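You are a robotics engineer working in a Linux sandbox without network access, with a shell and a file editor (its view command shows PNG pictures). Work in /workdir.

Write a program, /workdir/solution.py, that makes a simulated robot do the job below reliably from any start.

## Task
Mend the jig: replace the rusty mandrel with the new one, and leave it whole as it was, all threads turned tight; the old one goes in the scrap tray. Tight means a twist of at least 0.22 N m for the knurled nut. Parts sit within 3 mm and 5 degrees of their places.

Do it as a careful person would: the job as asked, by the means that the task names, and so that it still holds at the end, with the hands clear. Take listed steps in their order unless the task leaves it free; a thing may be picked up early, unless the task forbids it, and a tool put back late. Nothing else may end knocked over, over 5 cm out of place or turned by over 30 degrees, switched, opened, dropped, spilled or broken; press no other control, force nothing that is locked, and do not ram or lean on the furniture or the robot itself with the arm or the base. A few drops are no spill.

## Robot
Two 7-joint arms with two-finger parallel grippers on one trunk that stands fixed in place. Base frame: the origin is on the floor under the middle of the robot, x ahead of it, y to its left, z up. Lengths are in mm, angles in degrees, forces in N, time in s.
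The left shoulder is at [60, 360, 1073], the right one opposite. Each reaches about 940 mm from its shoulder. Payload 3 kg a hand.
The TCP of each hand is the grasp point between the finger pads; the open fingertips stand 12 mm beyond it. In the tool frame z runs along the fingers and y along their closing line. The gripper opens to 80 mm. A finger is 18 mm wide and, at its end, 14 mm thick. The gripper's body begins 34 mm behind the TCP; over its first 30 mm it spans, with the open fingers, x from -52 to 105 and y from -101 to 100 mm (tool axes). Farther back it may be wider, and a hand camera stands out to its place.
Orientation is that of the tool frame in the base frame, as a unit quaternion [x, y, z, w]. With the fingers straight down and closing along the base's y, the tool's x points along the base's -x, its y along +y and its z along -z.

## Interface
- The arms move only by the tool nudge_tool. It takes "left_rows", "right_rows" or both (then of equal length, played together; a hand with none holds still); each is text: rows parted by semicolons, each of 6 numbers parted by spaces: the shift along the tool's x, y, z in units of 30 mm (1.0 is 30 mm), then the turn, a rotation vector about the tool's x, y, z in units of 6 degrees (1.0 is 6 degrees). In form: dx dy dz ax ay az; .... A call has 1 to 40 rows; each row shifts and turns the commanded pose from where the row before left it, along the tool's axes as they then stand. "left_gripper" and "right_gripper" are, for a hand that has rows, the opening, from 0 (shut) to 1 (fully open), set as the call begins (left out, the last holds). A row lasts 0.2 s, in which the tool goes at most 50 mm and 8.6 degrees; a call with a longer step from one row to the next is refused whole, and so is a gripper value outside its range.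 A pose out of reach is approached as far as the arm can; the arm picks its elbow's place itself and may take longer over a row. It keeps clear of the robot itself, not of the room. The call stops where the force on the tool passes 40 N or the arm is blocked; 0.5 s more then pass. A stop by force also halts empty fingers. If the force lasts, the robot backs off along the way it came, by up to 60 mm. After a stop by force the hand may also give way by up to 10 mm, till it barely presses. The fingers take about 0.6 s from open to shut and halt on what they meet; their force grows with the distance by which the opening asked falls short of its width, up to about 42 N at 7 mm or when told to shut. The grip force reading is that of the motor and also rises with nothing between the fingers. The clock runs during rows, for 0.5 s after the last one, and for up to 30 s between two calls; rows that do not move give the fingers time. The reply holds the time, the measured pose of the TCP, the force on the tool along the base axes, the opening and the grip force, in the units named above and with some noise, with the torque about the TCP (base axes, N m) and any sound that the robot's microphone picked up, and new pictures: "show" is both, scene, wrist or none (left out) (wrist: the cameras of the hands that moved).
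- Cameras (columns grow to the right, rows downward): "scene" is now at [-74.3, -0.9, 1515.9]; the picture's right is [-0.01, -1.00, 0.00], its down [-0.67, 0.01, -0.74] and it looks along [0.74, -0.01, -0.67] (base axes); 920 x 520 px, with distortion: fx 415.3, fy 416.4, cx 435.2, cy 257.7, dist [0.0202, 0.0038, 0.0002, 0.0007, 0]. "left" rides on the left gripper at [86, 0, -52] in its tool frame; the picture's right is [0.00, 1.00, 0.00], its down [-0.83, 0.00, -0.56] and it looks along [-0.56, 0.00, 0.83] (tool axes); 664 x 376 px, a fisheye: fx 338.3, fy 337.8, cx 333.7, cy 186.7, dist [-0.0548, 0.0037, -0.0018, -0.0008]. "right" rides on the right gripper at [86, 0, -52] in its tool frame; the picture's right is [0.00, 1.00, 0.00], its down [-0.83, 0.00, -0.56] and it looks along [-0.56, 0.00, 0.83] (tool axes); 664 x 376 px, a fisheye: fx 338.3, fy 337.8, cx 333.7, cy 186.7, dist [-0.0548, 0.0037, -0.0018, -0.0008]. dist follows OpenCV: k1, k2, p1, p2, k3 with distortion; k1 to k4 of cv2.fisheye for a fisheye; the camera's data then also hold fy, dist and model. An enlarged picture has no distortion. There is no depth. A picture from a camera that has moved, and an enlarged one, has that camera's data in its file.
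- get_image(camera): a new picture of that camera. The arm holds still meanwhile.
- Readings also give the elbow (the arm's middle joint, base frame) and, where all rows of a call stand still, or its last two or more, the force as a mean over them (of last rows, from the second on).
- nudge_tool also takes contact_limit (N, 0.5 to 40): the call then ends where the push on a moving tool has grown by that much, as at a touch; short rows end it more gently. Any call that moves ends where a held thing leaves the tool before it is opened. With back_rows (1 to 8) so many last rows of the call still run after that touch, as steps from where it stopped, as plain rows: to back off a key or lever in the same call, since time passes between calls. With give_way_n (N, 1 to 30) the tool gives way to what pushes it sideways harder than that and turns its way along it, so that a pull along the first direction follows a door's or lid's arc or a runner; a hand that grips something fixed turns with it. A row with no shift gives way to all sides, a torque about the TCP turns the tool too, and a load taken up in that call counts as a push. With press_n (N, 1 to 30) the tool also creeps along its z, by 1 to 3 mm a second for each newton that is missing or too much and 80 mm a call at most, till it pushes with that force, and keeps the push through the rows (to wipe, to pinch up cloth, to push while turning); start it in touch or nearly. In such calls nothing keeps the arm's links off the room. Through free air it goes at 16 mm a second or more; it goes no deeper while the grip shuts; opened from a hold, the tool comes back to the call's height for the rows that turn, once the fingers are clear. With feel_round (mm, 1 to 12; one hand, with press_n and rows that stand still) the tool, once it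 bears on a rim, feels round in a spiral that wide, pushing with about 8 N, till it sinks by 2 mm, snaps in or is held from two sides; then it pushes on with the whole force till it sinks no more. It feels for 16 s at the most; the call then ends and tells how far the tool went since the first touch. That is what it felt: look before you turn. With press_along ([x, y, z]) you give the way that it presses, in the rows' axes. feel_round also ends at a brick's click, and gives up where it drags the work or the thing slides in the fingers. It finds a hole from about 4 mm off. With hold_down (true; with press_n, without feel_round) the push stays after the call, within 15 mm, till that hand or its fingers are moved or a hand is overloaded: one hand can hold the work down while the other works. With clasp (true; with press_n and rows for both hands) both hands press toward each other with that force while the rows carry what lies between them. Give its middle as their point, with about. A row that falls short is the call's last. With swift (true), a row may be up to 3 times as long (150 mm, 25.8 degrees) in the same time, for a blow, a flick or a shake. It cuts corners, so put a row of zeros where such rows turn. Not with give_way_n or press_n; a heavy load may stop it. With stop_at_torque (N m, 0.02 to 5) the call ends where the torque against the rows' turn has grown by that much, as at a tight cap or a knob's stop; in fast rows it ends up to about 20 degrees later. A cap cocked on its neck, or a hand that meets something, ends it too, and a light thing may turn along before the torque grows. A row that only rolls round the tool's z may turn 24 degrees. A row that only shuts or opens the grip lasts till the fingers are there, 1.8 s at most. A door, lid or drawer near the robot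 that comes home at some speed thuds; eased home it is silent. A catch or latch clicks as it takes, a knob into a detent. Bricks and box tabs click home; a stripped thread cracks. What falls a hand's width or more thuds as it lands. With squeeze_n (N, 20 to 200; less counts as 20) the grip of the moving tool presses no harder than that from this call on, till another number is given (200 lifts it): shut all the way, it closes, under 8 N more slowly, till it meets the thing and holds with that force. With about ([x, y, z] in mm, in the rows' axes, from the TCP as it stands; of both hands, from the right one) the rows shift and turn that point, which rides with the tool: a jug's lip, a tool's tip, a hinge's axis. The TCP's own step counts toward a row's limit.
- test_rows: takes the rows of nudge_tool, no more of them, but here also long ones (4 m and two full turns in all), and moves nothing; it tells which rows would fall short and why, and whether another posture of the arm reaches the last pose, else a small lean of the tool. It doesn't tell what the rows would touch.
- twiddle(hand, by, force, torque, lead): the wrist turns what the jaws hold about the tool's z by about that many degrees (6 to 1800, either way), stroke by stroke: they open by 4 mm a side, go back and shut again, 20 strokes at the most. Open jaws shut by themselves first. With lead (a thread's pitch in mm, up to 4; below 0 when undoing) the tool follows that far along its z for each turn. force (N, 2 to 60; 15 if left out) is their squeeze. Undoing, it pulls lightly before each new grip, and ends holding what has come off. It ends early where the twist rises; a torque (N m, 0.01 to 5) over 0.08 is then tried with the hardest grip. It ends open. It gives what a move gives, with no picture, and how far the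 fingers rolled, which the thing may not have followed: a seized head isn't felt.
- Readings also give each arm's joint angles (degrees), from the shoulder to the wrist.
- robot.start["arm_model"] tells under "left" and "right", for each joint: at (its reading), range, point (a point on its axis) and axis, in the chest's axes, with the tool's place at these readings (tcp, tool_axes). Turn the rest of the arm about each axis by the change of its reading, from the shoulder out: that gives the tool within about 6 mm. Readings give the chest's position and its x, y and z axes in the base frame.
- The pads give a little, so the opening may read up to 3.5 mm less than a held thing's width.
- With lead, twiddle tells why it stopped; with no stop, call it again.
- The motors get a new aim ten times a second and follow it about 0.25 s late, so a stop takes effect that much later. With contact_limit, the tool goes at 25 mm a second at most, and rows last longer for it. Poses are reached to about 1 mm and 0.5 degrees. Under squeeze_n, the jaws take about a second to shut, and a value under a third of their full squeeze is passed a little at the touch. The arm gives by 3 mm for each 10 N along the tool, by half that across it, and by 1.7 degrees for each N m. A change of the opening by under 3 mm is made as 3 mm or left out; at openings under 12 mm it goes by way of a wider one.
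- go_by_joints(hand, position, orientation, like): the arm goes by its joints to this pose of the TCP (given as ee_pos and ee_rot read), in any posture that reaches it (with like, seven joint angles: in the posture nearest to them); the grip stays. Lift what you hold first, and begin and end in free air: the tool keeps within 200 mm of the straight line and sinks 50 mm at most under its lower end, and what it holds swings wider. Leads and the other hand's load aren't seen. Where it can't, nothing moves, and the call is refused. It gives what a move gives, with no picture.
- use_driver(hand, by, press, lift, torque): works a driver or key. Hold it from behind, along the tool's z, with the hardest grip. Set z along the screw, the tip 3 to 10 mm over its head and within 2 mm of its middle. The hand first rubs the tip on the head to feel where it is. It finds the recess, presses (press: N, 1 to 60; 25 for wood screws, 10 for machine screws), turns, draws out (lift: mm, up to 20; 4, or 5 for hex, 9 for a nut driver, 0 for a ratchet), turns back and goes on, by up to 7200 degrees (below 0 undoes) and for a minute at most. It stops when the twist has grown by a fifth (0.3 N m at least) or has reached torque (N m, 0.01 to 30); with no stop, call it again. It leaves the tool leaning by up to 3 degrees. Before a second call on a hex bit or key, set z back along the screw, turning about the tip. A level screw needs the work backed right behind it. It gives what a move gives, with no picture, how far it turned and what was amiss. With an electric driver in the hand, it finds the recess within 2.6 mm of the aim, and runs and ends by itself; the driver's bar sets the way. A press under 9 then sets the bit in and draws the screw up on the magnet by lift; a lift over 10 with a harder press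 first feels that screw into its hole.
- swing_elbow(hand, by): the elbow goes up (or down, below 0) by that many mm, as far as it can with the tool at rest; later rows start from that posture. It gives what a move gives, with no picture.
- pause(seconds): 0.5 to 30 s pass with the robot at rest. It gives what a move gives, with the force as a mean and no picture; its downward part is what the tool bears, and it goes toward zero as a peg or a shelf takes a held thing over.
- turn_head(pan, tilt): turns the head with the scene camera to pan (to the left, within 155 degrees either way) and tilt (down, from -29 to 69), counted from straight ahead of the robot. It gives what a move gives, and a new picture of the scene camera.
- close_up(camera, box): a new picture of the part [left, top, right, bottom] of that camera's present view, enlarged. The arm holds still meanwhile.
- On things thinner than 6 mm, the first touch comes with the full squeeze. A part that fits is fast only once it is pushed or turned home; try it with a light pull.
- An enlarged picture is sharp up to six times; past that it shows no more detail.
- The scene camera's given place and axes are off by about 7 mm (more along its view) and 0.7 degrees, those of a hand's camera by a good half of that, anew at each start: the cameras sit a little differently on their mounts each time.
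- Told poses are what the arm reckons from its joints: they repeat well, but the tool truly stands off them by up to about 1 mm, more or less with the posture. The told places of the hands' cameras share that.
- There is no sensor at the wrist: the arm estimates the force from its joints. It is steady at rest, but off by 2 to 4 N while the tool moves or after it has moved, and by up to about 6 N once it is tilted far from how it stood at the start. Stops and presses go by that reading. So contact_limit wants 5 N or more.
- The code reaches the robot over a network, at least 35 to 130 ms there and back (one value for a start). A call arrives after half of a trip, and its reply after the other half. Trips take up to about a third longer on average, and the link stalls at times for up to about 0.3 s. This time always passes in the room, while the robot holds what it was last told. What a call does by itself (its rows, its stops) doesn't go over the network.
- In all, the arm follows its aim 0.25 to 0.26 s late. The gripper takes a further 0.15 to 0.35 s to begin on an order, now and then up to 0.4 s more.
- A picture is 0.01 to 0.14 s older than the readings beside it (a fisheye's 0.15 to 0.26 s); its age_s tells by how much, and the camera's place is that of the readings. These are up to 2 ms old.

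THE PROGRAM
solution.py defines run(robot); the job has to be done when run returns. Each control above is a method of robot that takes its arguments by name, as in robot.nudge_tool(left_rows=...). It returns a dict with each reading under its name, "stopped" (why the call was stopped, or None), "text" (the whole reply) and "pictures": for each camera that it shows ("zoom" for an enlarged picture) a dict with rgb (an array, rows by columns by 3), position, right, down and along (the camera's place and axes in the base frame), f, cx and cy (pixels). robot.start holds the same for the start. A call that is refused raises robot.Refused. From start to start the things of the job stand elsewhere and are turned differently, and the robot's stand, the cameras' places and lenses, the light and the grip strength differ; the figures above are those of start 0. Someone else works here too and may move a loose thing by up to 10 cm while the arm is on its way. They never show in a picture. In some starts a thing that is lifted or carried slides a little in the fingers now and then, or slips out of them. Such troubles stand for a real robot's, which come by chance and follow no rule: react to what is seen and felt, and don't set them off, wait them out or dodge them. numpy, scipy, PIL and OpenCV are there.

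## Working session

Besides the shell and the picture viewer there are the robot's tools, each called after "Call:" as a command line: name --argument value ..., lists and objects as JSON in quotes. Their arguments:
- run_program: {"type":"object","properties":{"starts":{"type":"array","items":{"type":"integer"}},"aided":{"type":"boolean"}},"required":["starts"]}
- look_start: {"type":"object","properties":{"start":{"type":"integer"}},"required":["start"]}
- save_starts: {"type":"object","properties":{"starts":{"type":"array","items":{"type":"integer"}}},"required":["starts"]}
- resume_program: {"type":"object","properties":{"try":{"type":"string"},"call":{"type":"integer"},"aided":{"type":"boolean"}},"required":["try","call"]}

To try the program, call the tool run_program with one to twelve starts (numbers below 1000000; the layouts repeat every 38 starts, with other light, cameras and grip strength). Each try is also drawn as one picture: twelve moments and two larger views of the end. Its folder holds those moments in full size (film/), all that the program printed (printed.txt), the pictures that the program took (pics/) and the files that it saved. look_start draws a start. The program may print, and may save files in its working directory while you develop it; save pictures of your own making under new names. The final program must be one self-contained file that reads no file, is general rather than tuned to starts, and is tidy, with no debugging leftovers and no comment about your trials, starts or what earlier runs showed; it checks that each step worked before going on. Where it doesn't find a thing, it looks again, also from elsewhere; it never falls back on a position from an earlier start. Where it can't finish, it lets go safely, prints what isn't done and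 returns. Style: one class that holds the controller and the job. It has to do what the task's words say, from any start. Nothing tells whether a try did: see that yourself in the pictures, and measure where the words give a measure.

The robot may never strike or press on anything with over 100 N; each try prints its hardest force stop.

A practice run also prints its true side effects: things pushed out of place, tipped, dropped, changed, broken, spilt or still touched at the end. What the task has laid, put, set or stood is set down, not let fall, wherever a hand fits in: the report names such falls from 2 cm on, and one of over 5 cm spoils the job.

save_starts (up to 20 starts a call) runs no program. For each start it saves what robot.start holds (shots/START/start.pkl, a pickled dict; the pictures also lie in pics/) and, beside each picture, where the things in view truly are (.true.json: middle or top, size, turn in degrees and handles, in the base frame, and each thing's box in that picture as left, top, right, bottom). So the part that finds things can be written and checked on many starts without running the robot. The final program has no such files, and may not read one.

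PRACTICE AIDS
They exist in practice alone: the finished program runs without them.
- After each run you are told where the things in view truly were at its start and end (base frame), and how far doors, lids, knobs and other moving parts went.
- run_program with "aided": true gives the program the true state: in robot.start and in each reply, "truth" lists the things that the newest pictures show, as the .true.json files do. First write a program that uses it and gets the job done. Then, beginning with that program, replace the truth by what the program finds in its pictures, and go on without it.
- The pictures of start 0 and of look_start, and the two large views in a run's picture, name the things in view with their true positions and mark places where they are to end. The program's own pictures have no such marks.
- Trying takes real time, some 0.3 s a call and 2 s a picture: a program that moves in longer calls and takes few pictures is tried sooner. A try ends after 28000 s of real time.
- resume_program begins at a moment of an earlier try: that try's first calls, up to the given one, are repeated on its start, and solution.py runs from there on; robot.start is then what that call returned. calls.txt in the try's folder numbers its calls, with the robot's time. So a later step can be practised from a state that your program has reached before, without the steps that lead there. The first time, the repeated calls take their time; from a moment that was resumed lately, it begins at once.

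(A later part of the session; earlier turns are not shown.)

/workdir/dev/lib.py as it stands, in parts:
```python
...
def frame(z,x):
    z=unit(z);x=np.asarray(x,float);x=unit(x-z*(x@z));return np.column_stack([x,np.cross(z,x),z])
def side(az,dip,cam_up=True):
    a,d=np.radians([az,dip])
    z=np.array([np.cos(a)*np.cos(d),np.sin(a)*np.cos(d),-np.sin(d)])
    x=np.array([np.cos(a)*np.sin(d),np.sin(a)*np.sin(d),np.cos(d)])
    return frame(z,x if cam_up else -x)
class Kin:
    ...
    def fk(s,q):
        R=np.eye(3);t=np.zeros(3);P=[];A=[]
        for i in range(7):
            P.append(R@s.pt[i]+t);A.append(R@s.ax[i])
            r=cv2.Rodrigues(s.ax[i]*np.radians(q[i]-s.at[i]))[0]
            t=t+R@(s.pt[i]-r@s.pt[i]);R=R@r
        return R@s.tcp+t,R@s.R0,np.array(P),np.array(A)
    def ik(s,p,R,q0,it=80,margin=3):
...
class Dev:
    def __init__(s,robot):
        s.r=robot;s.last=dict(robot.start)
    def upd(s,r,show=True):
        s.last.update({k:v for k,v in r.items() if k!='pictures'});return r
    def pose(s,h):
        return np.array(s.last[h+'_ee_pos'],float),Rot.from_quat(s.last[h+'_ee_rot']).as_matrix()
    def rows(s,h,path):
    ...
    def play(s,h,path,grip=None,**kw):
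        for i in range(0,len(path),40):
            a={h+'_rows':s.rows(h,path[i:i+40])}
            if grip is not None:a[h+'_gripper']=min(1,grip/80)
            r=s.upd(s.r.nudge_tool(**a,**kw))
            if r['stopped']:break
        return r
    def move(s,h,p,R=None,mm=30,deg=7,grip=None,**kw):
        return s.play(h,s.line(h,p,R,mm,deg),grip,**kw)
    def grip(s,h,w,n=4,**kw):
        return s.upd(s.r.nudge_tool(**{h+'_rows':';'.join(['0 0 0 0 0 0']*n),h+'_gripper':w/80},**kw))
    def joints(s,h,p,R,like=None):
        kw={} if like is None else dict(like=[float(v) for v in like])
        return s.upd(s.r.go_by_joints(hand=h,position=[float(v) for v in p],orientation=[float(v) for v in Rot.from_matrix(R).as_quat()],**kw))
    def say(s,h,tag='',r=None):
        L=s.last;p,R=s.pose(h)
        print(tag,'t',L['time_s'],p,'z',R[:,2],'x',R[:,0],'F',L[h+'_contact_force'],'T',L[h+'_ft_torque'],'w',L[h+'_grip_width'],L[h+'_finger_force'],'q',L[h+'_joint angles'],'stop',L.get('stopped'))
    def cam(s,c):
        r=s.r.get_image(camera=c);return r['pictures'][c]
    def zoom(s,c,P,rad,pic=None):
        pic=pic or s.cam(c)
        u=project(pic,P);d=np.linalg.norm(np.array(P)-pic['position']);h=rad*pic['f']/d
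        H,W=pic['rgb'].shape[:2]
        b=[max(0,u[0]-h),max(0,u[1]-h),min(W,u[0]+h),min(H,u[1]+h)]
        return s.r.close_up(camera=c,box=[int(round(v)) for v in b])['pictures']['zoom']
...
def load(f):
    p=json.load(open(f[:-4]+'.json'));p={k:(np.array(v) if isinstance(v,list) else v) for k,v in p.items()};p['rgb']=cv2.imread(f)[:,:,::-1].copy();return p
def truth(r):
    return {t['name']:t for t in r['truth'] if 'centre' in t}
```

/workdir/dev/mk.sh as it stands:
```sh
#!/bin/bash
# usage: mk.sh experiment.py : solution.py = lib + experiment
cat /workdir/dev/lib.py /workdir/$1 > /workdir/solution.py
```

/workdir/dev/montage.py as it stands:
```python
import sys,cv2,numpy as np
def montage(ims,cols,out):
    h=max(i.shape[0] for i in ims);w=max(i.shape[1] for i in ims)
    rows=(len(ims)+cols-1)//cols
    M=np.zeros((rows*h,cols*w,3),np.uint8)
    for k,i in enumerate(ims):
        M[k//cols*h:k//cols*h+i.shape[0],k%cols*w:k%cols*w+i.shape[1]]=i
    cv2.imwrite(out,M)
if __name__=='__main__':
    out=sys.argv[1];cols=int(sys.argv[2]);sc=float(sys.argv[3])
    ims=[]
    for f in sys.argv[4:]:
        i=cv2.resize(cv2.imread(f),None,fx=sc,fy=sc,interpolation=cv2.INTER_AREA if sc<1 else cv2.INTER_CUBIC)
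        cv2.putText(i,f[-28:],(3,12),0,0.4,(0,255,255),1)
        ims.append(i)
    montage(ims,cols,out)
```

View /workdir/dev/m.png

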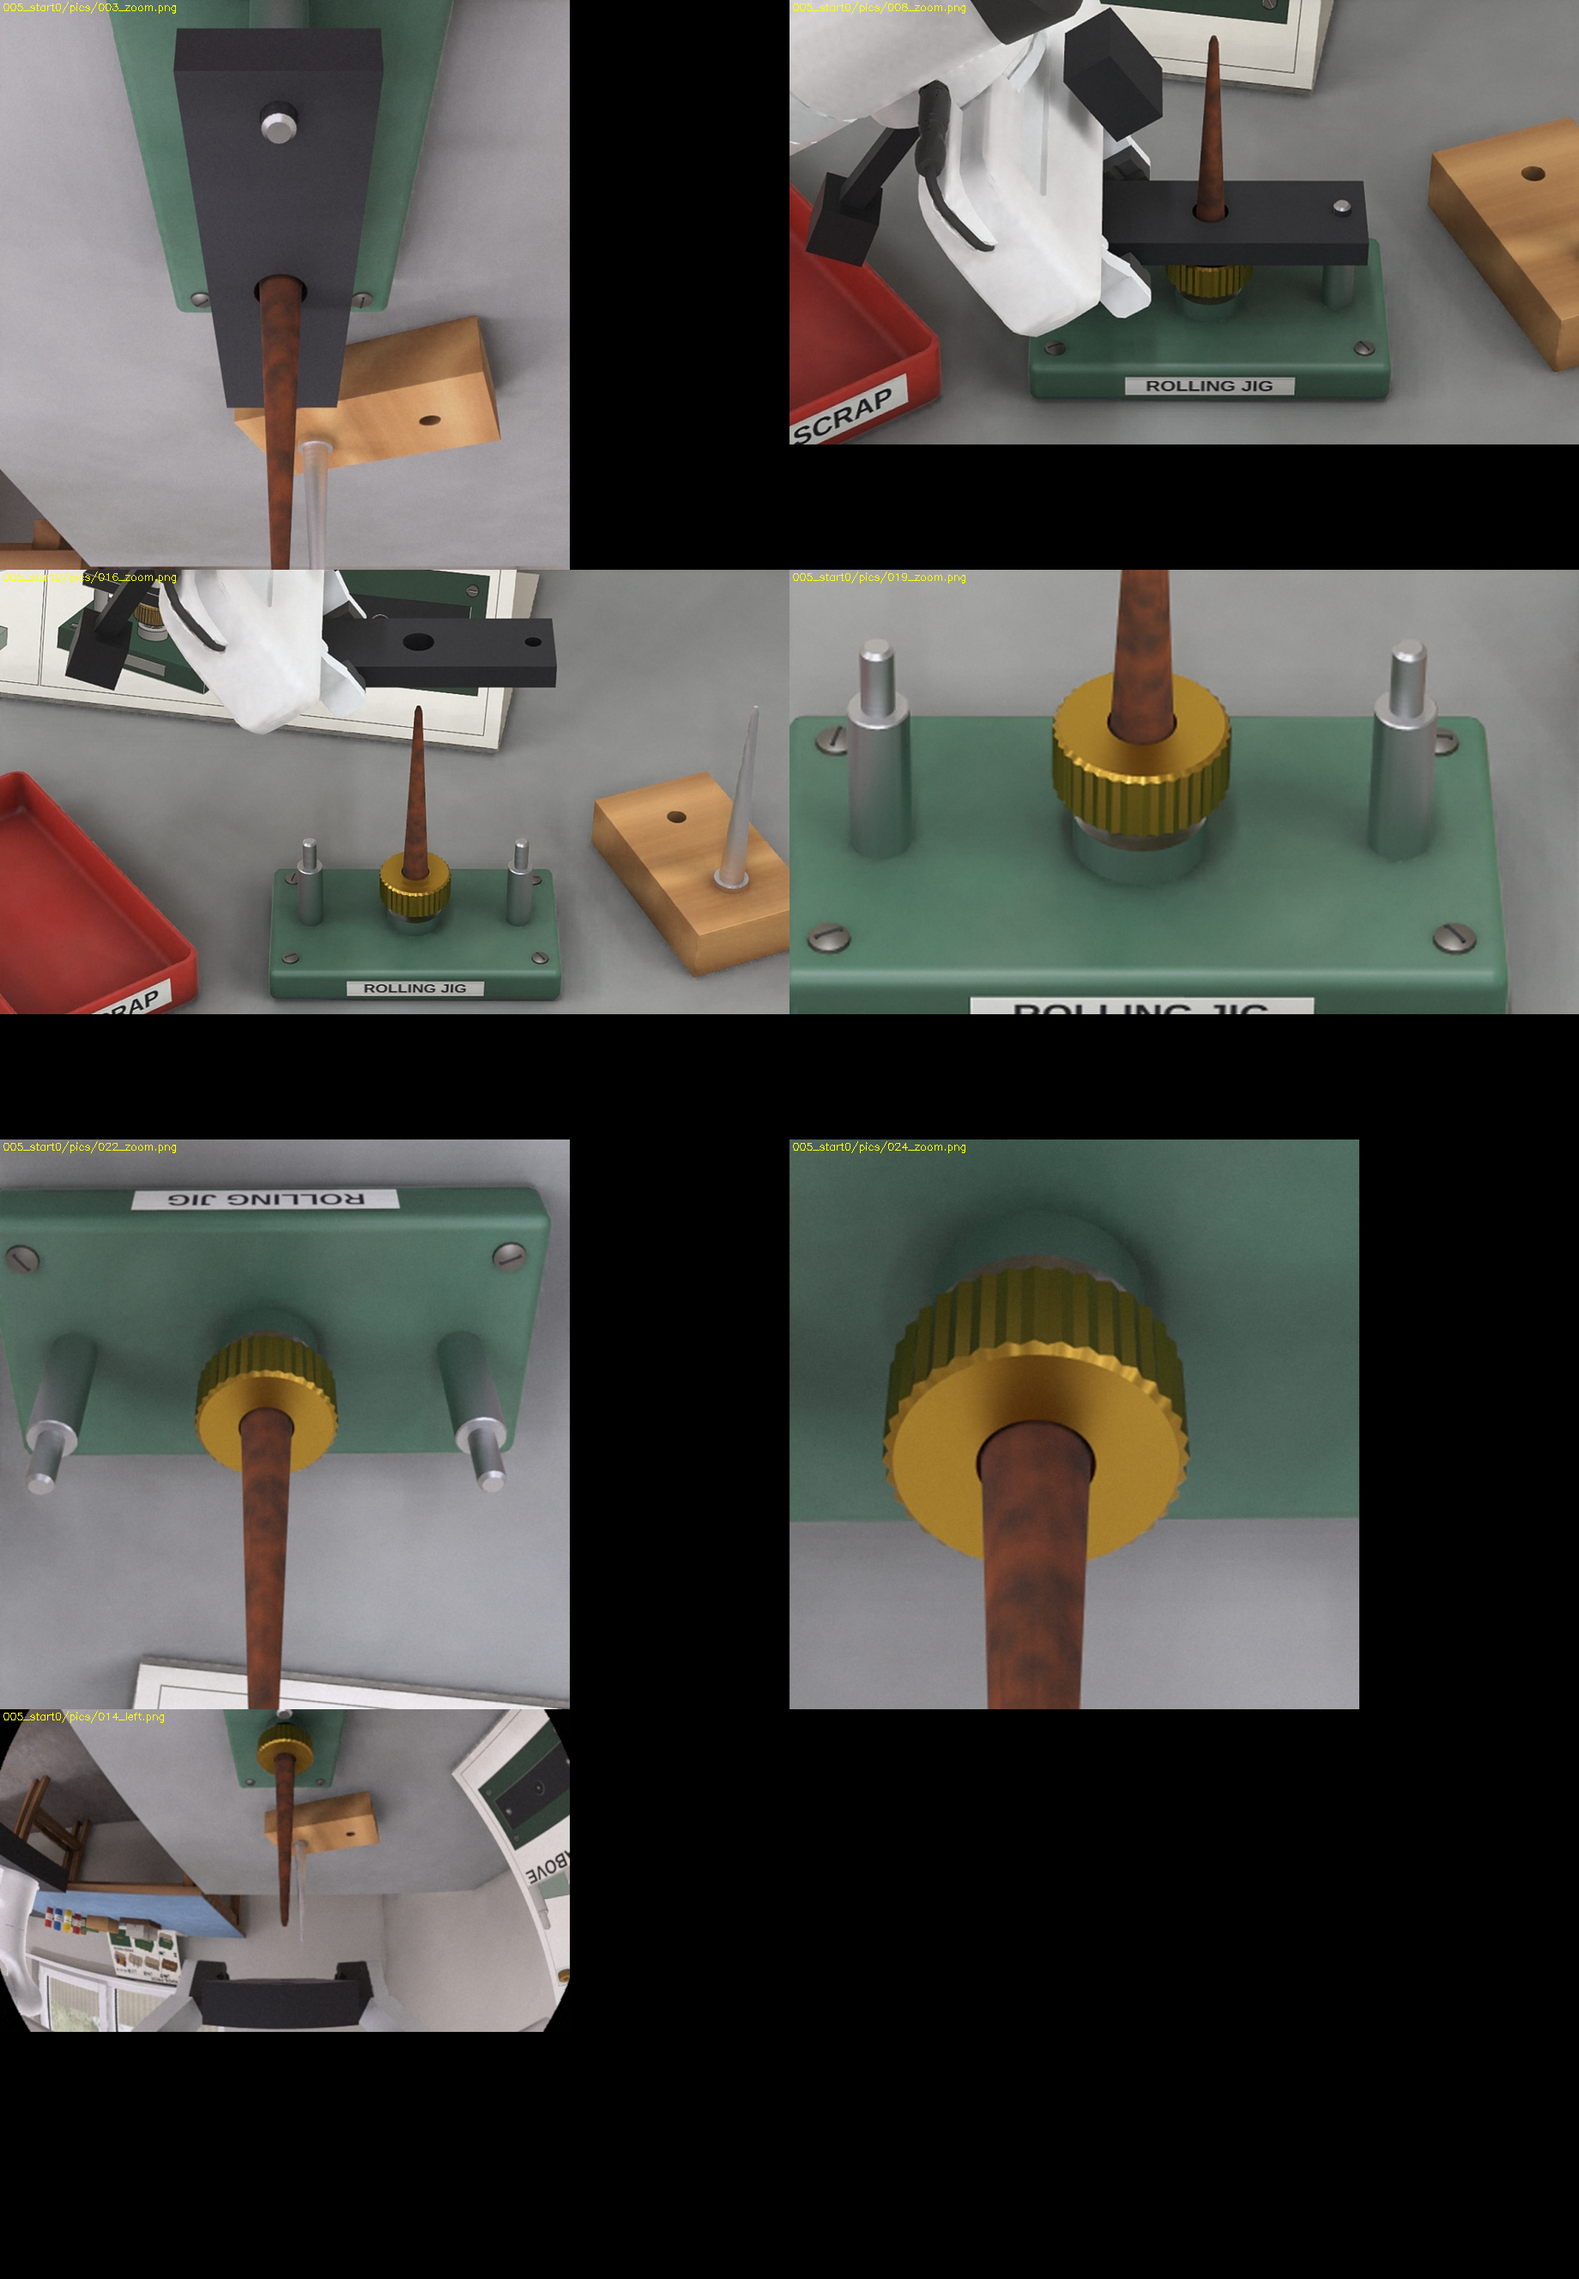

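```bash
cd /workdir; cat > dev/k1.py <<'E'
import sys;sys.path.insert(0,'dev')
from lib import *
st=pickle.load(open('shots/0/start.pkl','rb'))
rng=np.random.default_rng(0)
for hand,J in [('right',[785,-30,766]),('right',[735,-80,766]),('left',[785,-80,766]),('left',[735,-30,766])]:
    K=Kin(st,hand)
    for az in [-22,0,22]:
        print(hand,J,az)
        S=[]
        for k in range(60):
            q0=rng.uniform(K.rng[:,0],K.rng[:,1])*0.8
            q,ok=K.ik(np.array(J,float),side(az,20),q0)
            if ok and q[1]>0: S.append(q)
        S.sort(key=lambda q:q[0])
        last=None
        for q in S:
            if last is not None and np.abs(q-last).max()<20: continue
            last=q
            P=K.fk(q)[2];print('   ',q.round(0),'elbow',P[3].round(0),'wrist',P[5].round(0))
E
python3 dev/k1.py
```

```text
right [785, -30, 766] -22
    [ -10.   95.   68.   78. -161.   83.  -68.] elbow [ 381. -338. 1016.] wrist [584. -37. 868.]
    [   3.   76.   44.   76. -137.   73.  -55.] elbow [ 377. -286. 1090.] wrist [594. -30. 885.]
    [  17.   68.   23.   74. -120.   63.  -48.] elbow [ 359. -237. 1120.] wrist [599. -25. 893.]
    [  31.   66.    2.   73. -105.   52.  -44.] elbow [ 335. -193. 1128.] wrist [602. -22. 897.]
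    [ 50.  70. -28.  72. -81.  37. -43.] elbow [ 297. -139. 1114.] wrist [603. -21. 897.]
    [ 62.  78. -48.  74. -58.  25. -48.] elbow [ 265. -106. 1082.] wrist [599. -26. 892.]
    [ 71.  91. -63.  78. -23.  16. -65.] elbow [ 232.  -85. 1033.] wrist [586. -36. 871.]
right [785, -30, 766] 0
    [ -12.   80.   53.   84. -161.   57.  -61.] elbow [ 386. -364. 1078.] wrist [ 605. -107.  877.]
    [   7.   65.   26.   81. -146.   48.  -43.] elbow [ 371. -284. 1138.] wrist [613. -90. 898.]
    [  40.   64.  -18.   76. -127.   29.  -21.] elbow [ 319. -174. 1142.] wrist [619. -61. 914.]
    [  59.   93.  -42.   61.   80.  -24. -192.] elbow [ 267. -121.  993.] wrist [561. -12. 756.]
    [  64.   84.  -60.   70. -109.    6.    2.] elbow [ 264. -105. 1064.] wrist [621. -28. 920.]
right [785, -30, 766] 22
right [735, -80, 766] -22
    [ -16.   81.   58.   97. -152.   86.  -57.] elbow [ 386. -382. 1081.] wrist [542. -82. 882.]
    [   6.   60.   30.   94. -128.   70.  -41.] elbow [ 363. -285. 1166.] wrist [554. -69. 900.]
    [  25.   56.    7.   92. -115.   57.  -34.] elbow [ 333. -221. 1185.] wrist [559. -62. 905.]
    [  43.   57.  -15.   91. -103.   45.  -30.] elbow [ 299. -165. 1180.] wrist [562. -57. 909.]
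    [ 68.  71. -49.  91. -76.  22. -30.] elbow [ 235.  -89. 1123.] wrist [562. -58. 908.]
right [735, -80, 766] 0
    [ -17.   69.   48.  101. -161.   61.  -51.] elbow [ 379. -396. 1134.] wrist [ 560. -148.  889.]
    [  11.   54.   17.   99. -148.   50.  -29.] elbow [ 351. -279. 1197.] wrist [ 567. -122.  910.]
    [  35.   53.  -10.   96. -140.   39.  -14.] elbow [ 314. -198. 1199.] wrist [ 570. -101.  917.]
    [  58.   62.  -36.   93. -135.   27.    4.] elbow [ 267. -125. 1164.] wrist [571. -74. 919.]
    [  77.   95.  -59.  101.   24.  -27. -114.] elbow [ 201.  -74. 1003.] wrist [ 528. -160.  803.]
right [735, -80, 766] 22
left [785, -80, 766] -22
    [  21.   74.   15.   57. -158.   23.  -33.] elbow [ 355.  220. 1086.] wrist [646.  27. 906.]
    [  36.   92.    4.   44.   30.  -30. -206.] elbow [310. 171. 980.] wrist [565. -33. 762.]
    [  40.   75.  -15.   53. -152.   16.   -8.] elbow [ 324.  167. 1080.] wrist [637.  -6. 919.]
    [  51.   82.  -37.   48. -149.   10.   12.] elbow [ 302.  141. 1054.] wrist [625. -35. 918.]
    [  51.   93.  -37.   55.   25.  -26. -157.] elbow [294. 148. 991.] wrist [592.  36. 761.]
    [  56.   88.  -51.   44. -150.    5.   28.] elbow [ 291.  133. 1030.] wrist [614. -55. 910.]
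left [785, -80, 766] 0
    [   1.   92.   62.   65. -161.   58.  -71.] elbow [ 373.  282. 1022.] wrist [601.   3. 864.]
    [  16.   77.   33.   62. -139.   49.  -56.] elbow [ 360.  230. 1074.] wrist [607.  -7. 883.]
    [  42.   74.  -14.   58. -106.   30.  -43.] elbow [ 315.  156. 1083.] wrist [613. -20. 897.]
    [ 53.  79. -36.  57. -87.  20. -41.] elbow [ 293.  132. 1068.] wrist [613. -22. 899.]
    [ 66.  94. -67.  63. -37.   5. -58.] elbow [ 254.  104. 1017.] wrist [606.  -5. 880.]
left [785, -80, 766] 22
    [  21.   91.   48.   44. -134.   71.  -66.] elbow [ 332.  189. 1014.] wrist [586. -74. 871.]
    [  32.   84.   18.   42. -106.   62.  -61.] elbow [ 319.  166. 1027.] wrist [589. -76. 876.]
    [ 46.  84. -17.  42. -71.  50. -62.] elbow [ 300.  143. 1027.] wrist [589. -76. 876.]
    [ 57.  89. -44.  45. -40.  42. -67.] elbow [ 281.  126. 1017.] wrist [585. -73. 869.]
left [735, -30, 766] -22
left [735, -30, 766] 0
    [ -10.   83.   57.   89. -161.   67.  -63.] elbow [ 386.  345. 1069.] wrist [554.  48. 875.]
    [   8.   66.   34.   87. -144.   57.  -46.] elbow [ 367.  271. 1139.] wrist [561.  33. 894.]
    [  25.   60.   12.   84. -133.   48.  -36.] elbow [ 338.  213. 1161.] wrist [565.  21. 904.]
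    [  63.   70.  -41.   79. -108.   21.  -16.] elbow [ 252.  100. 1122.] wrist [569.  -6. 916.]
    [ 74.  83. -61.  77. -93.   7. -11.] elbow [ 219.   75. 1071.] wrist [570. -13. 918.]
left [735, -30, 766] 22
    [  -3.   93.   66.   80. -156.   90.  -65.] elbow [ 378.  300. 1025.] wrist [537. -24. 872.]
    [  13.   73.   39.   77. -128.   76.  -51.] elbow [ 361.  238. 1105.] wrist [547. -33. 889.]
    [  28.   66.   16.   75. -110.   64.  -45.] elbow [ 332.  188. 1131.] wrist [551. -37. 895.]
    [ 48.  66. -13.  75. -88.  49. -43.] elbow [ 289.  134. 1131.] wrist [553. -39. 897.]
    [ 66.  74. -41.  76. -61.  34. -48.] elbow [ 240.   89. 1100.] wrist [549. -35. 892.]
    [ 75.  83. -55.  79. -37.  25. -57.] elbow [ 209.   69. 1065.] wrist [542. -28. 882.]
    [ 80.  91. -64.  80. -16.  21. -69.] elbow [ 187.   62. 1031.] wrist [534. -23. 866.]
```

```bash
cd /workdir; cat > dev/k2.py <<'E'
import sys;sys.path.insert(0,'dev')
from lib import *
st=pickle.load(open('shots/0/start.pkl','rb'))
rng=np.random.default_rng(0)
for hand in ['right','left']:
  K=Kin(st,hand);sg=1 if hand=='right' else -1
  for J in [[735,-30,766],[735,-80,766],[785,-30,766],[785,-80,766]]:
    print(hand,J)
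    for az in [-24,-16,-8,0,8,12,16,20,24]:
        az*=sg
        S=[]
        for j1,j2,j3,j5,j7 in [(10,66,30,-140,-50),(30,60,0,-130,-30),(45,64,-20,-130,-20),(60,70,-40,-120,0),(70,85,-60,-120,0),(70,85,-60,-150,40),(10,66,30,150,-60),(-10,80,60,150,-80),(50,66,-30,150,40)]:
            q,ok=K.ik(np.array(J,float),side(az,20),[j1,j2,j3,80,j5,30,j7],margin=4)
            if ok and q[5]>0:S.append(q)
        print('  ',az,' | '.join(' '.join('%d'%v for v in q[[0,2,4,5]]) for q in S))
E
python3 dev/k2.py
```

```text
right [735, -30, 766]
   -24 14 27 -120 70 | 35 0 -102 55 | 47 -17 -91 46 | 58 -32 -79 37 | 65 -42 -68 30 | 70 -48 -59 26
   -16 12 26 -128 64 | 35 -2 -112 49 | 48 -18 -102 40 | 60 -36 -90 30 | 67 -47 -79 22 | 73 -56 -67 15
   -8 9 26 -136 59 | 33 -2 -123 45 | 47 -20 -115 36 | 61 -38 -105 24 | 69 -52 -96 15 | 77 -67 -78 2
   0 7 26 -145 53 | 32 -2 -135 41 | 46 -20 -129 33 | 61 -40 -123 22 | 70 -53 -120 13 | 76 -66 -120 2
   8 5 26 -155 47 | 31 -2 -148 38 | 46 -20 -144 32 | 61 -39 -142 23 | 69 -50 -143 17 | 74 -57 -146 13
   12 29 -2 -155 37 | 44 -19 -152 32 | 61 -39 -151 25 | 69 -49 -153 20 | 73 -55 -155 17
   16 
   20 
   24 
right [735, -80, 766]
   -24 10 26 -123 68 | 33 -2 -107 53 | 46 -19 -97 43 | 59 -36 -85 33 | 66 -46 -74 25 | 71 -53 -64 19
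   -16 7 25 -131 63 | 32 -3 -117 48 | 46 -21 -109 39 | 60 -39 -98 27 | 68 -51 -88 17 | 75 -63 -73 7
   -8 5 25 -140 58 | 31 -3 -129 44 | 46 -21 -123 36 | 61 -41 -115 24 | 69 -54 -110 14
   0 3 25 -150 52 | 30 -4 -141 41 | 45 -21 -137 34 | 61 -41 -134 23 | 69 -52 -134 16 | 74 -60 -137 10
   8 28 -3 -154 39 | 44 -21 -152 34 | 61 -40 -152 27 | 69 -50 -153 22 | 73 -56 -155 19
   12 60 -39 -159 30
   16 
   20 
   24 
right [785, -30, 766]
   -24 15 25 -120 65 | 33 -1 -100 52 | 42 -15 -88 44 | 51 -29 -76 37 | 57 -39 -65 32 | 60 -45 -57 28
   -16 12 25 -127 59 | 32 -2 -109 45 | 43 -18 -98 37 | 52 -33 -86 29 | 58 -43 -75 23 | 63 -51 -65 18
   -8 10 25 -136 53 | 30 -2 -120 40 | 42 -19 -111 32 | 53 -37 -99 22 | 60 -49 -89 14 | 66 -61 -74 6
   0 7 25 -145 47 | 29 -2 -133 35 | 41 -19 -126 28 | 54 -39 -118 18 | 61 -52 -112 10
   8 5 25 -155 40 | 28 -2 -147 32 | 40 -19 -143 26 | 54 -38 -140 17 | 60 -49 -140 12 | 64 -58 -143 7
   12 26 -1 -154 30 | 39 -18 -152 26 | 53 -37 -151 19 | 59 -47 -152 15 | 64 -55 -155 12
   16 
   20 
   24 
right [785, -80, 766]
   -24 10 24 -123 64 | 30 -3 -105 49 | 42 -18 -94 41 | 51 -33 -81 32 | 58 -43 -71 26 | 62 -50 -62 22
   -16 8 24 -131 58 | 29 -4 -115 44 | 41 -20 -106 35 | 53 -37 -94 25 | 60 -48 -83 18 | 65 -58 -70 10
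   -8 5 24 -140 52 | 28 -4 -127 39 | 41 -21 -120 31 | 54 -40 -110 20 | 61 -52 -103 12
   0 3 24 -149 46 | 27 -4 -140 35 | 40 -21 -135 28 | 54 -40 -131 19 | 60 -52 -130 12 | 65 -63 -132 5
   8 25 -3 -154 33 | 38 -19 -152 28 | 53 -38 -152 21 | 60 -48 -153 17 | 64 -55 -156 15
   12 
   16 
   20 
   24 
left [735, -30, 766]
   24 20 28 -117 72 | 38 1 -96 58 | 48 -13 -85 50 | 57 -27 -72 43 | 63 -37 -61 37 | 67 -43 -54 34
   16 17 27 -124 66 | 37 0 -105 52 | 48 -16 -94 43 | 59 -31 -82 34 | 65 -42 -70 28 | 70 -48 -61 23
   8 15 27 -132 60 | 36 -1 -115 46 | 48 -17 -106 37 | 60 -35 -93 27 | 67 -47 -82 19 | 73 -56 -69 12
   0 12 27 -140 54 | 34 0 -127 41 | 48 -18 -119 33 | 61 -37 -109 22 | 69 -51 -100 13
   -8 10 27 -149 47 | 33 -1 -139 37 | 47 -18 -134 30 | 61 -38 -129 20 | 69 -51 -126 12 | 74 -64 -127 3
   -12 9 27 -154 44 | 33 -1 -146 35 | 46 -18 -142 29 | 61 -38 -139 20 | 68 -49 -139 14 | 73 -58 -142 9
   -16 8 27 -160 41 | 31 0 -153 34 | 45 -17 -150 29 | 60 -37 -149 21 | 68 -47 -150 17 | 72 -55 -153 13
   -20 44 -16 -159 29 | 60 -35 -158 24
   -24 
left [735, -80, 766]
   24 26 29 -115 72 | 40 3 -93 61 | 49 -11 -80 54 | 56 -24 -67 48 | 61 -33 -57 44 | 64 -38 -50 41
   16 23 28 -121 66 | 39 1 -101 53 | 49 -12 -88 46 | 57 -27 -76 39 | 63 -37 -64 34 | 67 -43 -57 30
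   8 20 28 -128 60 | 38 0 -110 47 | 49 -15 -98 39 | 58 -30 -85 31 | 65 -41 -74 24 | 69 -49 -64 20
   0 17 28 -136 54 | 37 0 -120 41 | 48 -16 -110 33 | 59 -34 -98 23 | 67 -47 -86 16 | 72 -58 -72 9
   -8 14 28 -145 47 | 35 0 -132 36 | 47 -16 -125 29 | 60 -36 -115 19 | 67 -51 -107 10
   -12 13 28 -150 44 | 34 0 -138 34 | 47 -16 -133 27 | 60 -37 -125 17 | 67 -51 -121 10 | 72 -68 -118 0
   -16 12 28 -154 40 | 34 0 -145 32 | 46 -16 -141 26 | 60 -36 -137 17 | 66 -49 -136 11 | 71 -60 -137 5
   -20 12 28 -160 37 | 32 1 -153 30 | 45 -15 -150 25 | 59 -35 -148 18 | 66 -46 -149 14 | 70 -55 -151 10
   -24 44 -13 -159 25 | 58 -33 -159 20
left [785, -30, 766]
   24 21 27 -117 67 | 35 1 -94 55 | 43 -12 -82 49 | 50 -25 -69 44 | 54 -34 -59 39 | 57 -39 -53 37
   16 18 26 -123 60 | 34 0 -103 48 | 43 -14 -91 41 | 51 -28 -78 34 | 56 -38 -67 29 | 59 -44 -59 26
   8 15 26 -131 54 | 33 -1 -112 41 | 43 -16 -101 34 | 52 -32 -88 26 | 57 -42 -77 20 | 62 -51 -67 15
   0 13 26 -139 47 | 32 -1 -124 36 | 42 -17 -114 28 | 52 -35 -102 19 | 59 -48 -91 12 | 64 -62 -76 4
   -8 10 27 -149 40 | 30 0 -137 30 | 41 -17 -130 24 | 53 -37 -122 15 | 59 -51 -116 8
   -12 9 27 -154 37 | 29 0 -144 28 | 40 -17 -139 22 | 52 -37 -134 14 | 58 -49 -132 8 | 62 -63 -133 2
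   -16 8 27 -159 33 | 28 0 -152 26 | 40 -16 -149 21 | 52 -35 -147 15 | 57 -46 -147 11 | 61 -56 -150 7
   -20 38 -14 -159 21 | 51 -33 -159 17
   -24 
left [785, -80, 766]
   24 29 28 -114 66 | 38 4 -90 59 | 43 -8 -76 55 | 47 -20 -64 51 | 50 -30 -53 48 | 52 -35 -48 47
   16 24 27 -120 60 | 36 2 -97 50 | 43 -11 -85 45 | 49 -23 -72 40 | 53 -33 -61 36 | 56 -38 -54 34
   8 21 27 -127 54 | 35 1 -106 43 | 43 -13 -93 37 | 50 -26 -81 31 | 54 -37 -69 26 | 57 -43 -61 23
   0 18 27 -134 47 | 34 0 -116 36 | 42 -15 -104 29 | 50 -30 -91 22 | 55 -42 -80 17 | 59 -51 -69 13
   -8 15 27 -143 39 | 32 0 -128 30 | 41 -15 -118 23 | 50 -34 -106 15 | 56 -47 -94 9 | 60 -62 -79 2
   -12 14 28 -148 36 | 31 0 -135 27 | 40 -15 -126 20 | 50 -35 -115 12 | 55 -49 -106 6
   -16 13 28 -153 32 | 30 1 -142 24 | 40 -15 -136 18 | 50 -36 -127 10 | 54 -49 -121 5
   -20 12 29 -158 28 | 29 2 -150 21 | 39 -14 -146 16 | 49 -34 -142 10 | 54 -46 -140 6 | 57 -60 -138 0
   -24 28 3 -160 19 | 38 -11 -158 16 | 48 -31 -157 11 | 53 -42 -157 8 | 57 -51 -159 6
```

```bash
cd /workdir; cat > dev/e3.py <<'E'
def run(robot):
    d=Dev(robot);J=np.array([785,-30,764.]);h='right'
    d.move(h,[600,-120,1020])
    d.joints(h,[680,-60,960],side(0,20),like=[30,50,0,90,-133,40,-25]);d.say(h)
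    def at(az,dz=0,back=0):
        R=side(az,20);a=np.radians(az);f=np.array([np.cos(a),np.sin(a),0])
        return J+[0,0,3+dz]-f*(3+back),R
    d.move(h,*at(0,30,70),grip=46);d.say(h)
    d.zoom(h,J,70)
    d.move(h,*at(0,0,40),mm=10,contact_limit=8);d.say(h)
    d.move(h,*at(0),mm=5,contact_limit=8);d.say(h)
    d.cam(h);d.zoom(h,J,40)
    d.zoom('scene',J+[-60,0,30],160)
    d.move('left',[700,230,800],frame([0,-1,-0.3],[0,0,1]) if 0 else None)
    d.zoom('left',J+[-60,0,30],120)
    for az in [-10,-15,-20,-23]:
        d.move(h,*at(az),deg=2,contact_limit=8);d.say(h,str(az))
    d.zoom(h,J,60)
E
dev/mk.sh dev/e3.py
```

```text
(no output)
```

Call:
resume_program --try "005_start0" --call 22 --aided true

```text
start 0: the program ran to its end; ended at 45 s after 21 calls; force stops 0; side effects: rol rest is still touched; picture: runs/006_start0/film.png
truly, at the start (base frame, mm): new mandrel middle [802.0, -197.0, 798.0], turned -68.0 degrees; paper rest middle [785.0, -30.0, 782.0], turned -90.0 degrees; knurled nut middle [785.0, -30.0, 764.0], turned -90.0 degrees; rusty mandrel middle [785.0, -30.0, 810.0], turned -90.0 degrees; scrap tray top [795.0, 173.0, 724.0], turned -55.0 degrees; scrap tray middle [795.0, 173.0, 735.0], turned -55.0 degrees; mandrel holder middle [830.0, -185.0, 735.0], turned -68.0 degrees
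truly, at the end (base frame, mm): new mandrel middle [802.0, -197.0, 798.0], turned -68.0 degrees; paper rest middle [699.0, 194.0, 799.0], turned -90.0 degrees; knurled nut middle [785.0, -30.0, 764.0], turned -90.0 degrees; rusty mandrel middle [785.0, -30.0, 810.0], turned -90.0 degrees; scrap tray top [795.0, 173.0, 724.0], turned -55.0 degrees; scrap tray middle [795.0, 173.0, 735.0], turned -55.0 degrees; mandrel holder middle [830.0, -185.0, 735.0], turned -68.0 degrees; catch tray middle [795.0, 535.0, 731.0], turned -90.0 degrees; leaflet middle [1084.0, 107.0, 853.0], turned -101.0 degrees; top plate middle [680.0, 580.0, 732.0], turned -90.0 degrees; hand wheel middle [787.0, 660.0, 747.0], turned 112.0 degrees
 t 28.8 [679.8 -59.4 959.9] z [ 0.94 -0.   -0.34] x [ 0.34 -0.    0.94] F [1.2, -0.3, -4.9] T [-0.33, -0.81, -0.38] w 80.1 0.0 q [40.7, 23.6, -12.3, 114.6, -129.0, 33.9, -29.9] stop None
 t 30.6 [712.  -29.9 797.6] z [ 0.94  0.   -0.34] x [0.34 0.   0.94] F [1.2, -0.1, -4.3] T [-0.35, -0.81, -0.54] w 46.0 0.0 q [39.8, 48.9, -9.7, 98.3, -133.1, 39.8, -19.2] stop None
 t 33.3 [741.8 -30.6 766.3] z [ 0.94  0.   -0.34] x [0.34 0.   0.94] F [1.3, 0.7, -3.9] T [-0.37, -0.67, -0.49] w 46.0 0.1 q [37.3, 56.4, -9.3, 89.0, -133.3, 37.9, -19.9] stop None
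 t 35.7 [782.  -29.5 766.7] z [ 0.94 -0.   -0.34] x [ 0.34 -0.    0.94] F [-1.0, -0.5, -7.7] T [-0.33, -1.22, -0.44] w 46.0 0.1 q [34.4, 61.8, -9.2, 78.4, -130.3, 33.6, -24.9] stop None
-10 t 41.1 [782.1 -29.7 766.1] z [ 0.93 -0.16 -0.34] x [ 0.34 -0.06  0.94] F [2.5, 1.4, -6.0] T [-0.31, -0.92, -0.65] w 46.0 0.0 q [35.1, 62.8, -7.8, 77.4, -115.3, 39.5, -34.1] stop None
-15 t 42.3 [782.6 -29.3 767.9] z [ 0.91 -0.24 -0.35] x [ 0.34 -0.09  0.94] F [2.2, 0.0, -6.2] T [-0.37, -0.84, -0.49] w 46.0 0.1 q [35.1, 63.4, -6.5, 76.2, -108.4, 43.1, -38.5] stop None
-20 t 43.7 [781.5 -29.3 767.1] z [ 0.89 -0.29 -0.34] x [ 0.33 -0.11  0.94] F [3.0, 1.8, -5.1] T [-0.33, -0.77, -0.75] w 46.0 0.0 q [35.3, 64.1, -5.7, 75.2, -104.6, 46.1, -40.2] stop stopped in row 3 (right hand): the force on the tool changed by as much as was asked; the commanded pose now lies on the row's line, as far along as the tool got
-23 t 44.7 [781.2 -29.7 767.3] z [ 0.89 -0.31 -0.34] x [ 0.32 -0.12  0.94] F [1.4, -0.9, -5.7] T [-0.26, -0.86, -0.62] w 45.8 0.0 q [35.4, 64.3, -5.5, 75.0, -103.5, 46.9, -40.5] stop stopped in row 2 (right hand): the force on the tool changed by as much as was asked; the commanded pose now lies on the row's line, as far along as the tool got
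```

```bash
cd /workdir; cat runs/006_start0/calls.txt | tail -22; ls runs/006_start0/pics/*.png; python3 dev/montage.py dev/m.png 2 1 runs/006_start0/pics/*zoom.png $(ls runs/006_start0/pics/*right.png | tail -2 | head -1)
```

```text
22 22.9 s close_up
23 24.9 s nudge_tool
24 28.8 s go_by_joints
25 30.6 s nudge_tool
26 30.8 s get_image
27 30.9 s close_up
28 33.3 s nudge_tool
29 35.7 s nudge_tool
30 35.9 s get_image
31 36.0 s get_image
32 36.2 s close_up
33 36.4 s get_image
34 36.5 s close_up
35 39.1 s nudge_tool
36 39.3 s get_image
37 39.4 s close_up
38 41.1 s nudge_tool
39 42.3 s nudge_tool
40 43.7 s nudge_tool
41 44.7 s nudge_tool
42 44.8 s get_image
43 45.0 s close_up
runs/006_start0/pics/026_zoom.png
runs/006_start0/pics/032_right.png
runs/006_start0/pics/033_zoom.png
runs/006_start0/pics/037_right.png
runs/006_start0/pics/038_right.png
runs/006_start0/pics/039_zoom.png
runs/006_start0/pics/040_scene.png
runs/006_start0/pics/041_zoom.png
runs/006_start0/pics/043_left.png
runs/006_start0/pics/044_zoom.png
runs/006_start0/pics/050_right.png
runs/006_start0/pics/051_zoom.png
```

View /workdir/dev/m.png

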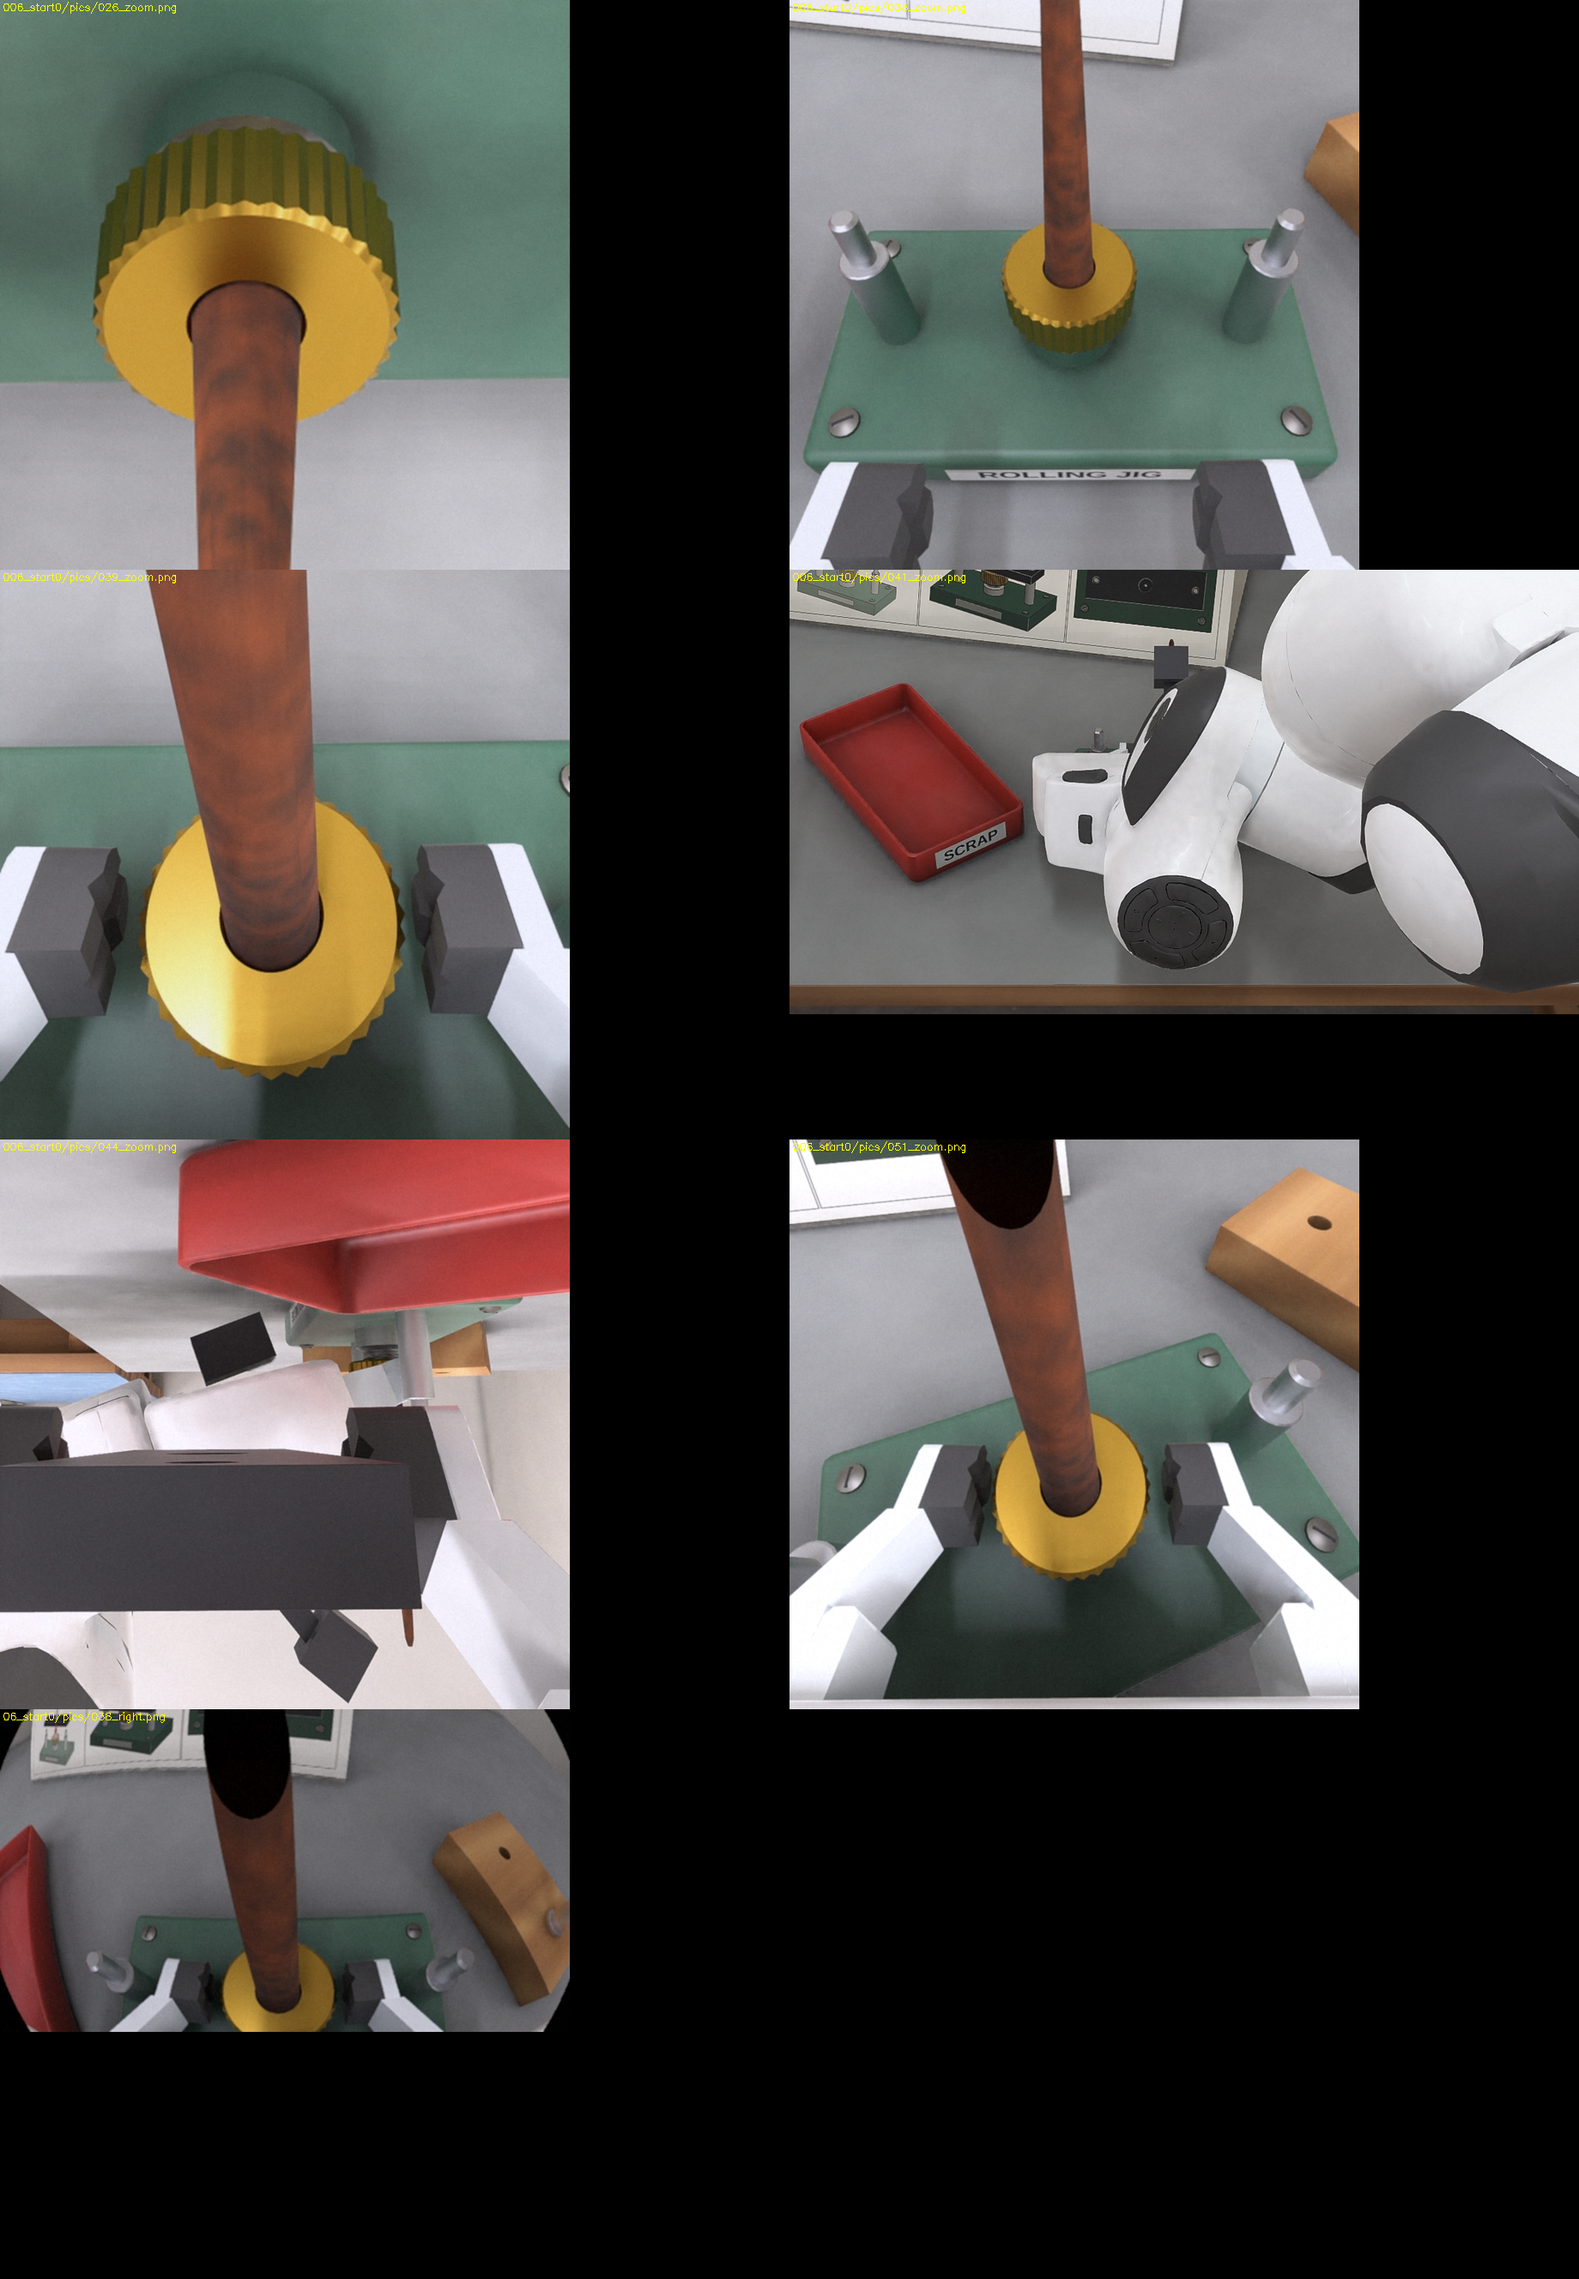

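```bash
cd /workdir; python3 - <<'E'
s=open('dev/lib.py').read()
s=s.replace("""        s.r=robot;s.last=dict(robot.start)
""","""        s.r=robot;s.last=dict(robot.start);s.cmd={h:s.meas(h) for h in ('left','right')}
""").replace("""    def pose(s,h):
        return np""","""    def pose(s,h): return s.cmd[h]
    def meas(s,h):
        return np""").replace("""            if r['stopped']:break
""","""            s.cmd[h]=s.meas(h) if r['stopped'] else path[i:i+40][-1]
            if r['stopped']:break
""").replace("""        return s.upd(s.r.go_by_joints(hand=h,position=[float(v) for v in p],orientation=[float(v) for v in Rot.from_matrix(R).as_quat()],**kw))
""","""        r=s.upd(s.r.go_by_joints(hand=h,position=[float(v) for v in p],orientation=[float(v) for v in Rot.from_matrix(R).as_quat()],**kw))
        s.cmd[h]=(np.array(p,float),R);return r
""").replace("""        L=s.last;p,R=s.pose(h)
        print(tag,'t',L['time_s'],p,'z',R[:,2],'x',R[:,0],'F',L[h+'_contact_force'],'T',L[h+'_ft_torque'],'w',L[h+'_grip_width'],L[h+'_finger_force'],'q',L[h+'_joint angles'],'stop',L.get('stopped'))""",
"""        L=s.last;p,R=s.meas(h);c,C=s.cmd[h]
        print(tag,'t',L['time_s'],p,'err',p-c,Rot.from_matrix(R@C.T).as_rotvec(degrees=True),'F',L[h+'_contact_force'],'T',L[h+'_ft_torque'],'w',L[h+'_grip_width'],L[h+'_finger_force'],'q',np.round(L[h+'_joint angles']).astype(int),(L.get('stopped') or '')[:90],*[l for l in L['text'].split(chr(10)) if 'sound' in l or 'hear' in l])""").replace("""        r=s.r.get_image(camera=c);return""","""        r=s.upd(s.r.get_image(camera=c));return""")
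open('dev/lib.py','w').write(s)
E
cat > dev/e4.py <<'E'
def run(robot):
    d=Dev(robot);J=np.array([785,-30,764.]);h='right'
    def at(az,dz=0,back=0):
        R=side(az,20);a=np.radians(az);f=np.array([np.cos(a),np.sin(a),0])
        return J+[0,0,3+dz]-f*(3+back),R
    def arc(a,b,step,dz=0):
        n=int(np.ceil(abs(b-a)/step));return [at(a+(b-a)*k/n,dz) for k in range(1,n+1)]
    def nut():
        d.cam(h);t=truth(d.last)['knurled nut'];print('   nut',t['centre'],t['yaw'],t['tilt']);return t['centre'][2]-764
    d.play(h,arc(0,-16,3),grip=42);d.say(h)
    d.grip(h,0,1);d.say(h,'shut');print(d.last['text'])
    for a in range(-14,9,2):
        d.play(h,[at(a)]);d.say(h,str(a))
    dz=nut()
    for k in range(50):
        d.grip(h,42,1)
        d.play(h,arc(8,-16,6,dz))
        d.grip(h,0,1)
        if k%5==0:d.say(h,'shut')
        d.play(h,arc(-16,8,4,dz));d.say(h,'stroke %d'%k)
        dz=nut()
E
dev/mk.sh dev/e4.py
```

```text
(no output)
```

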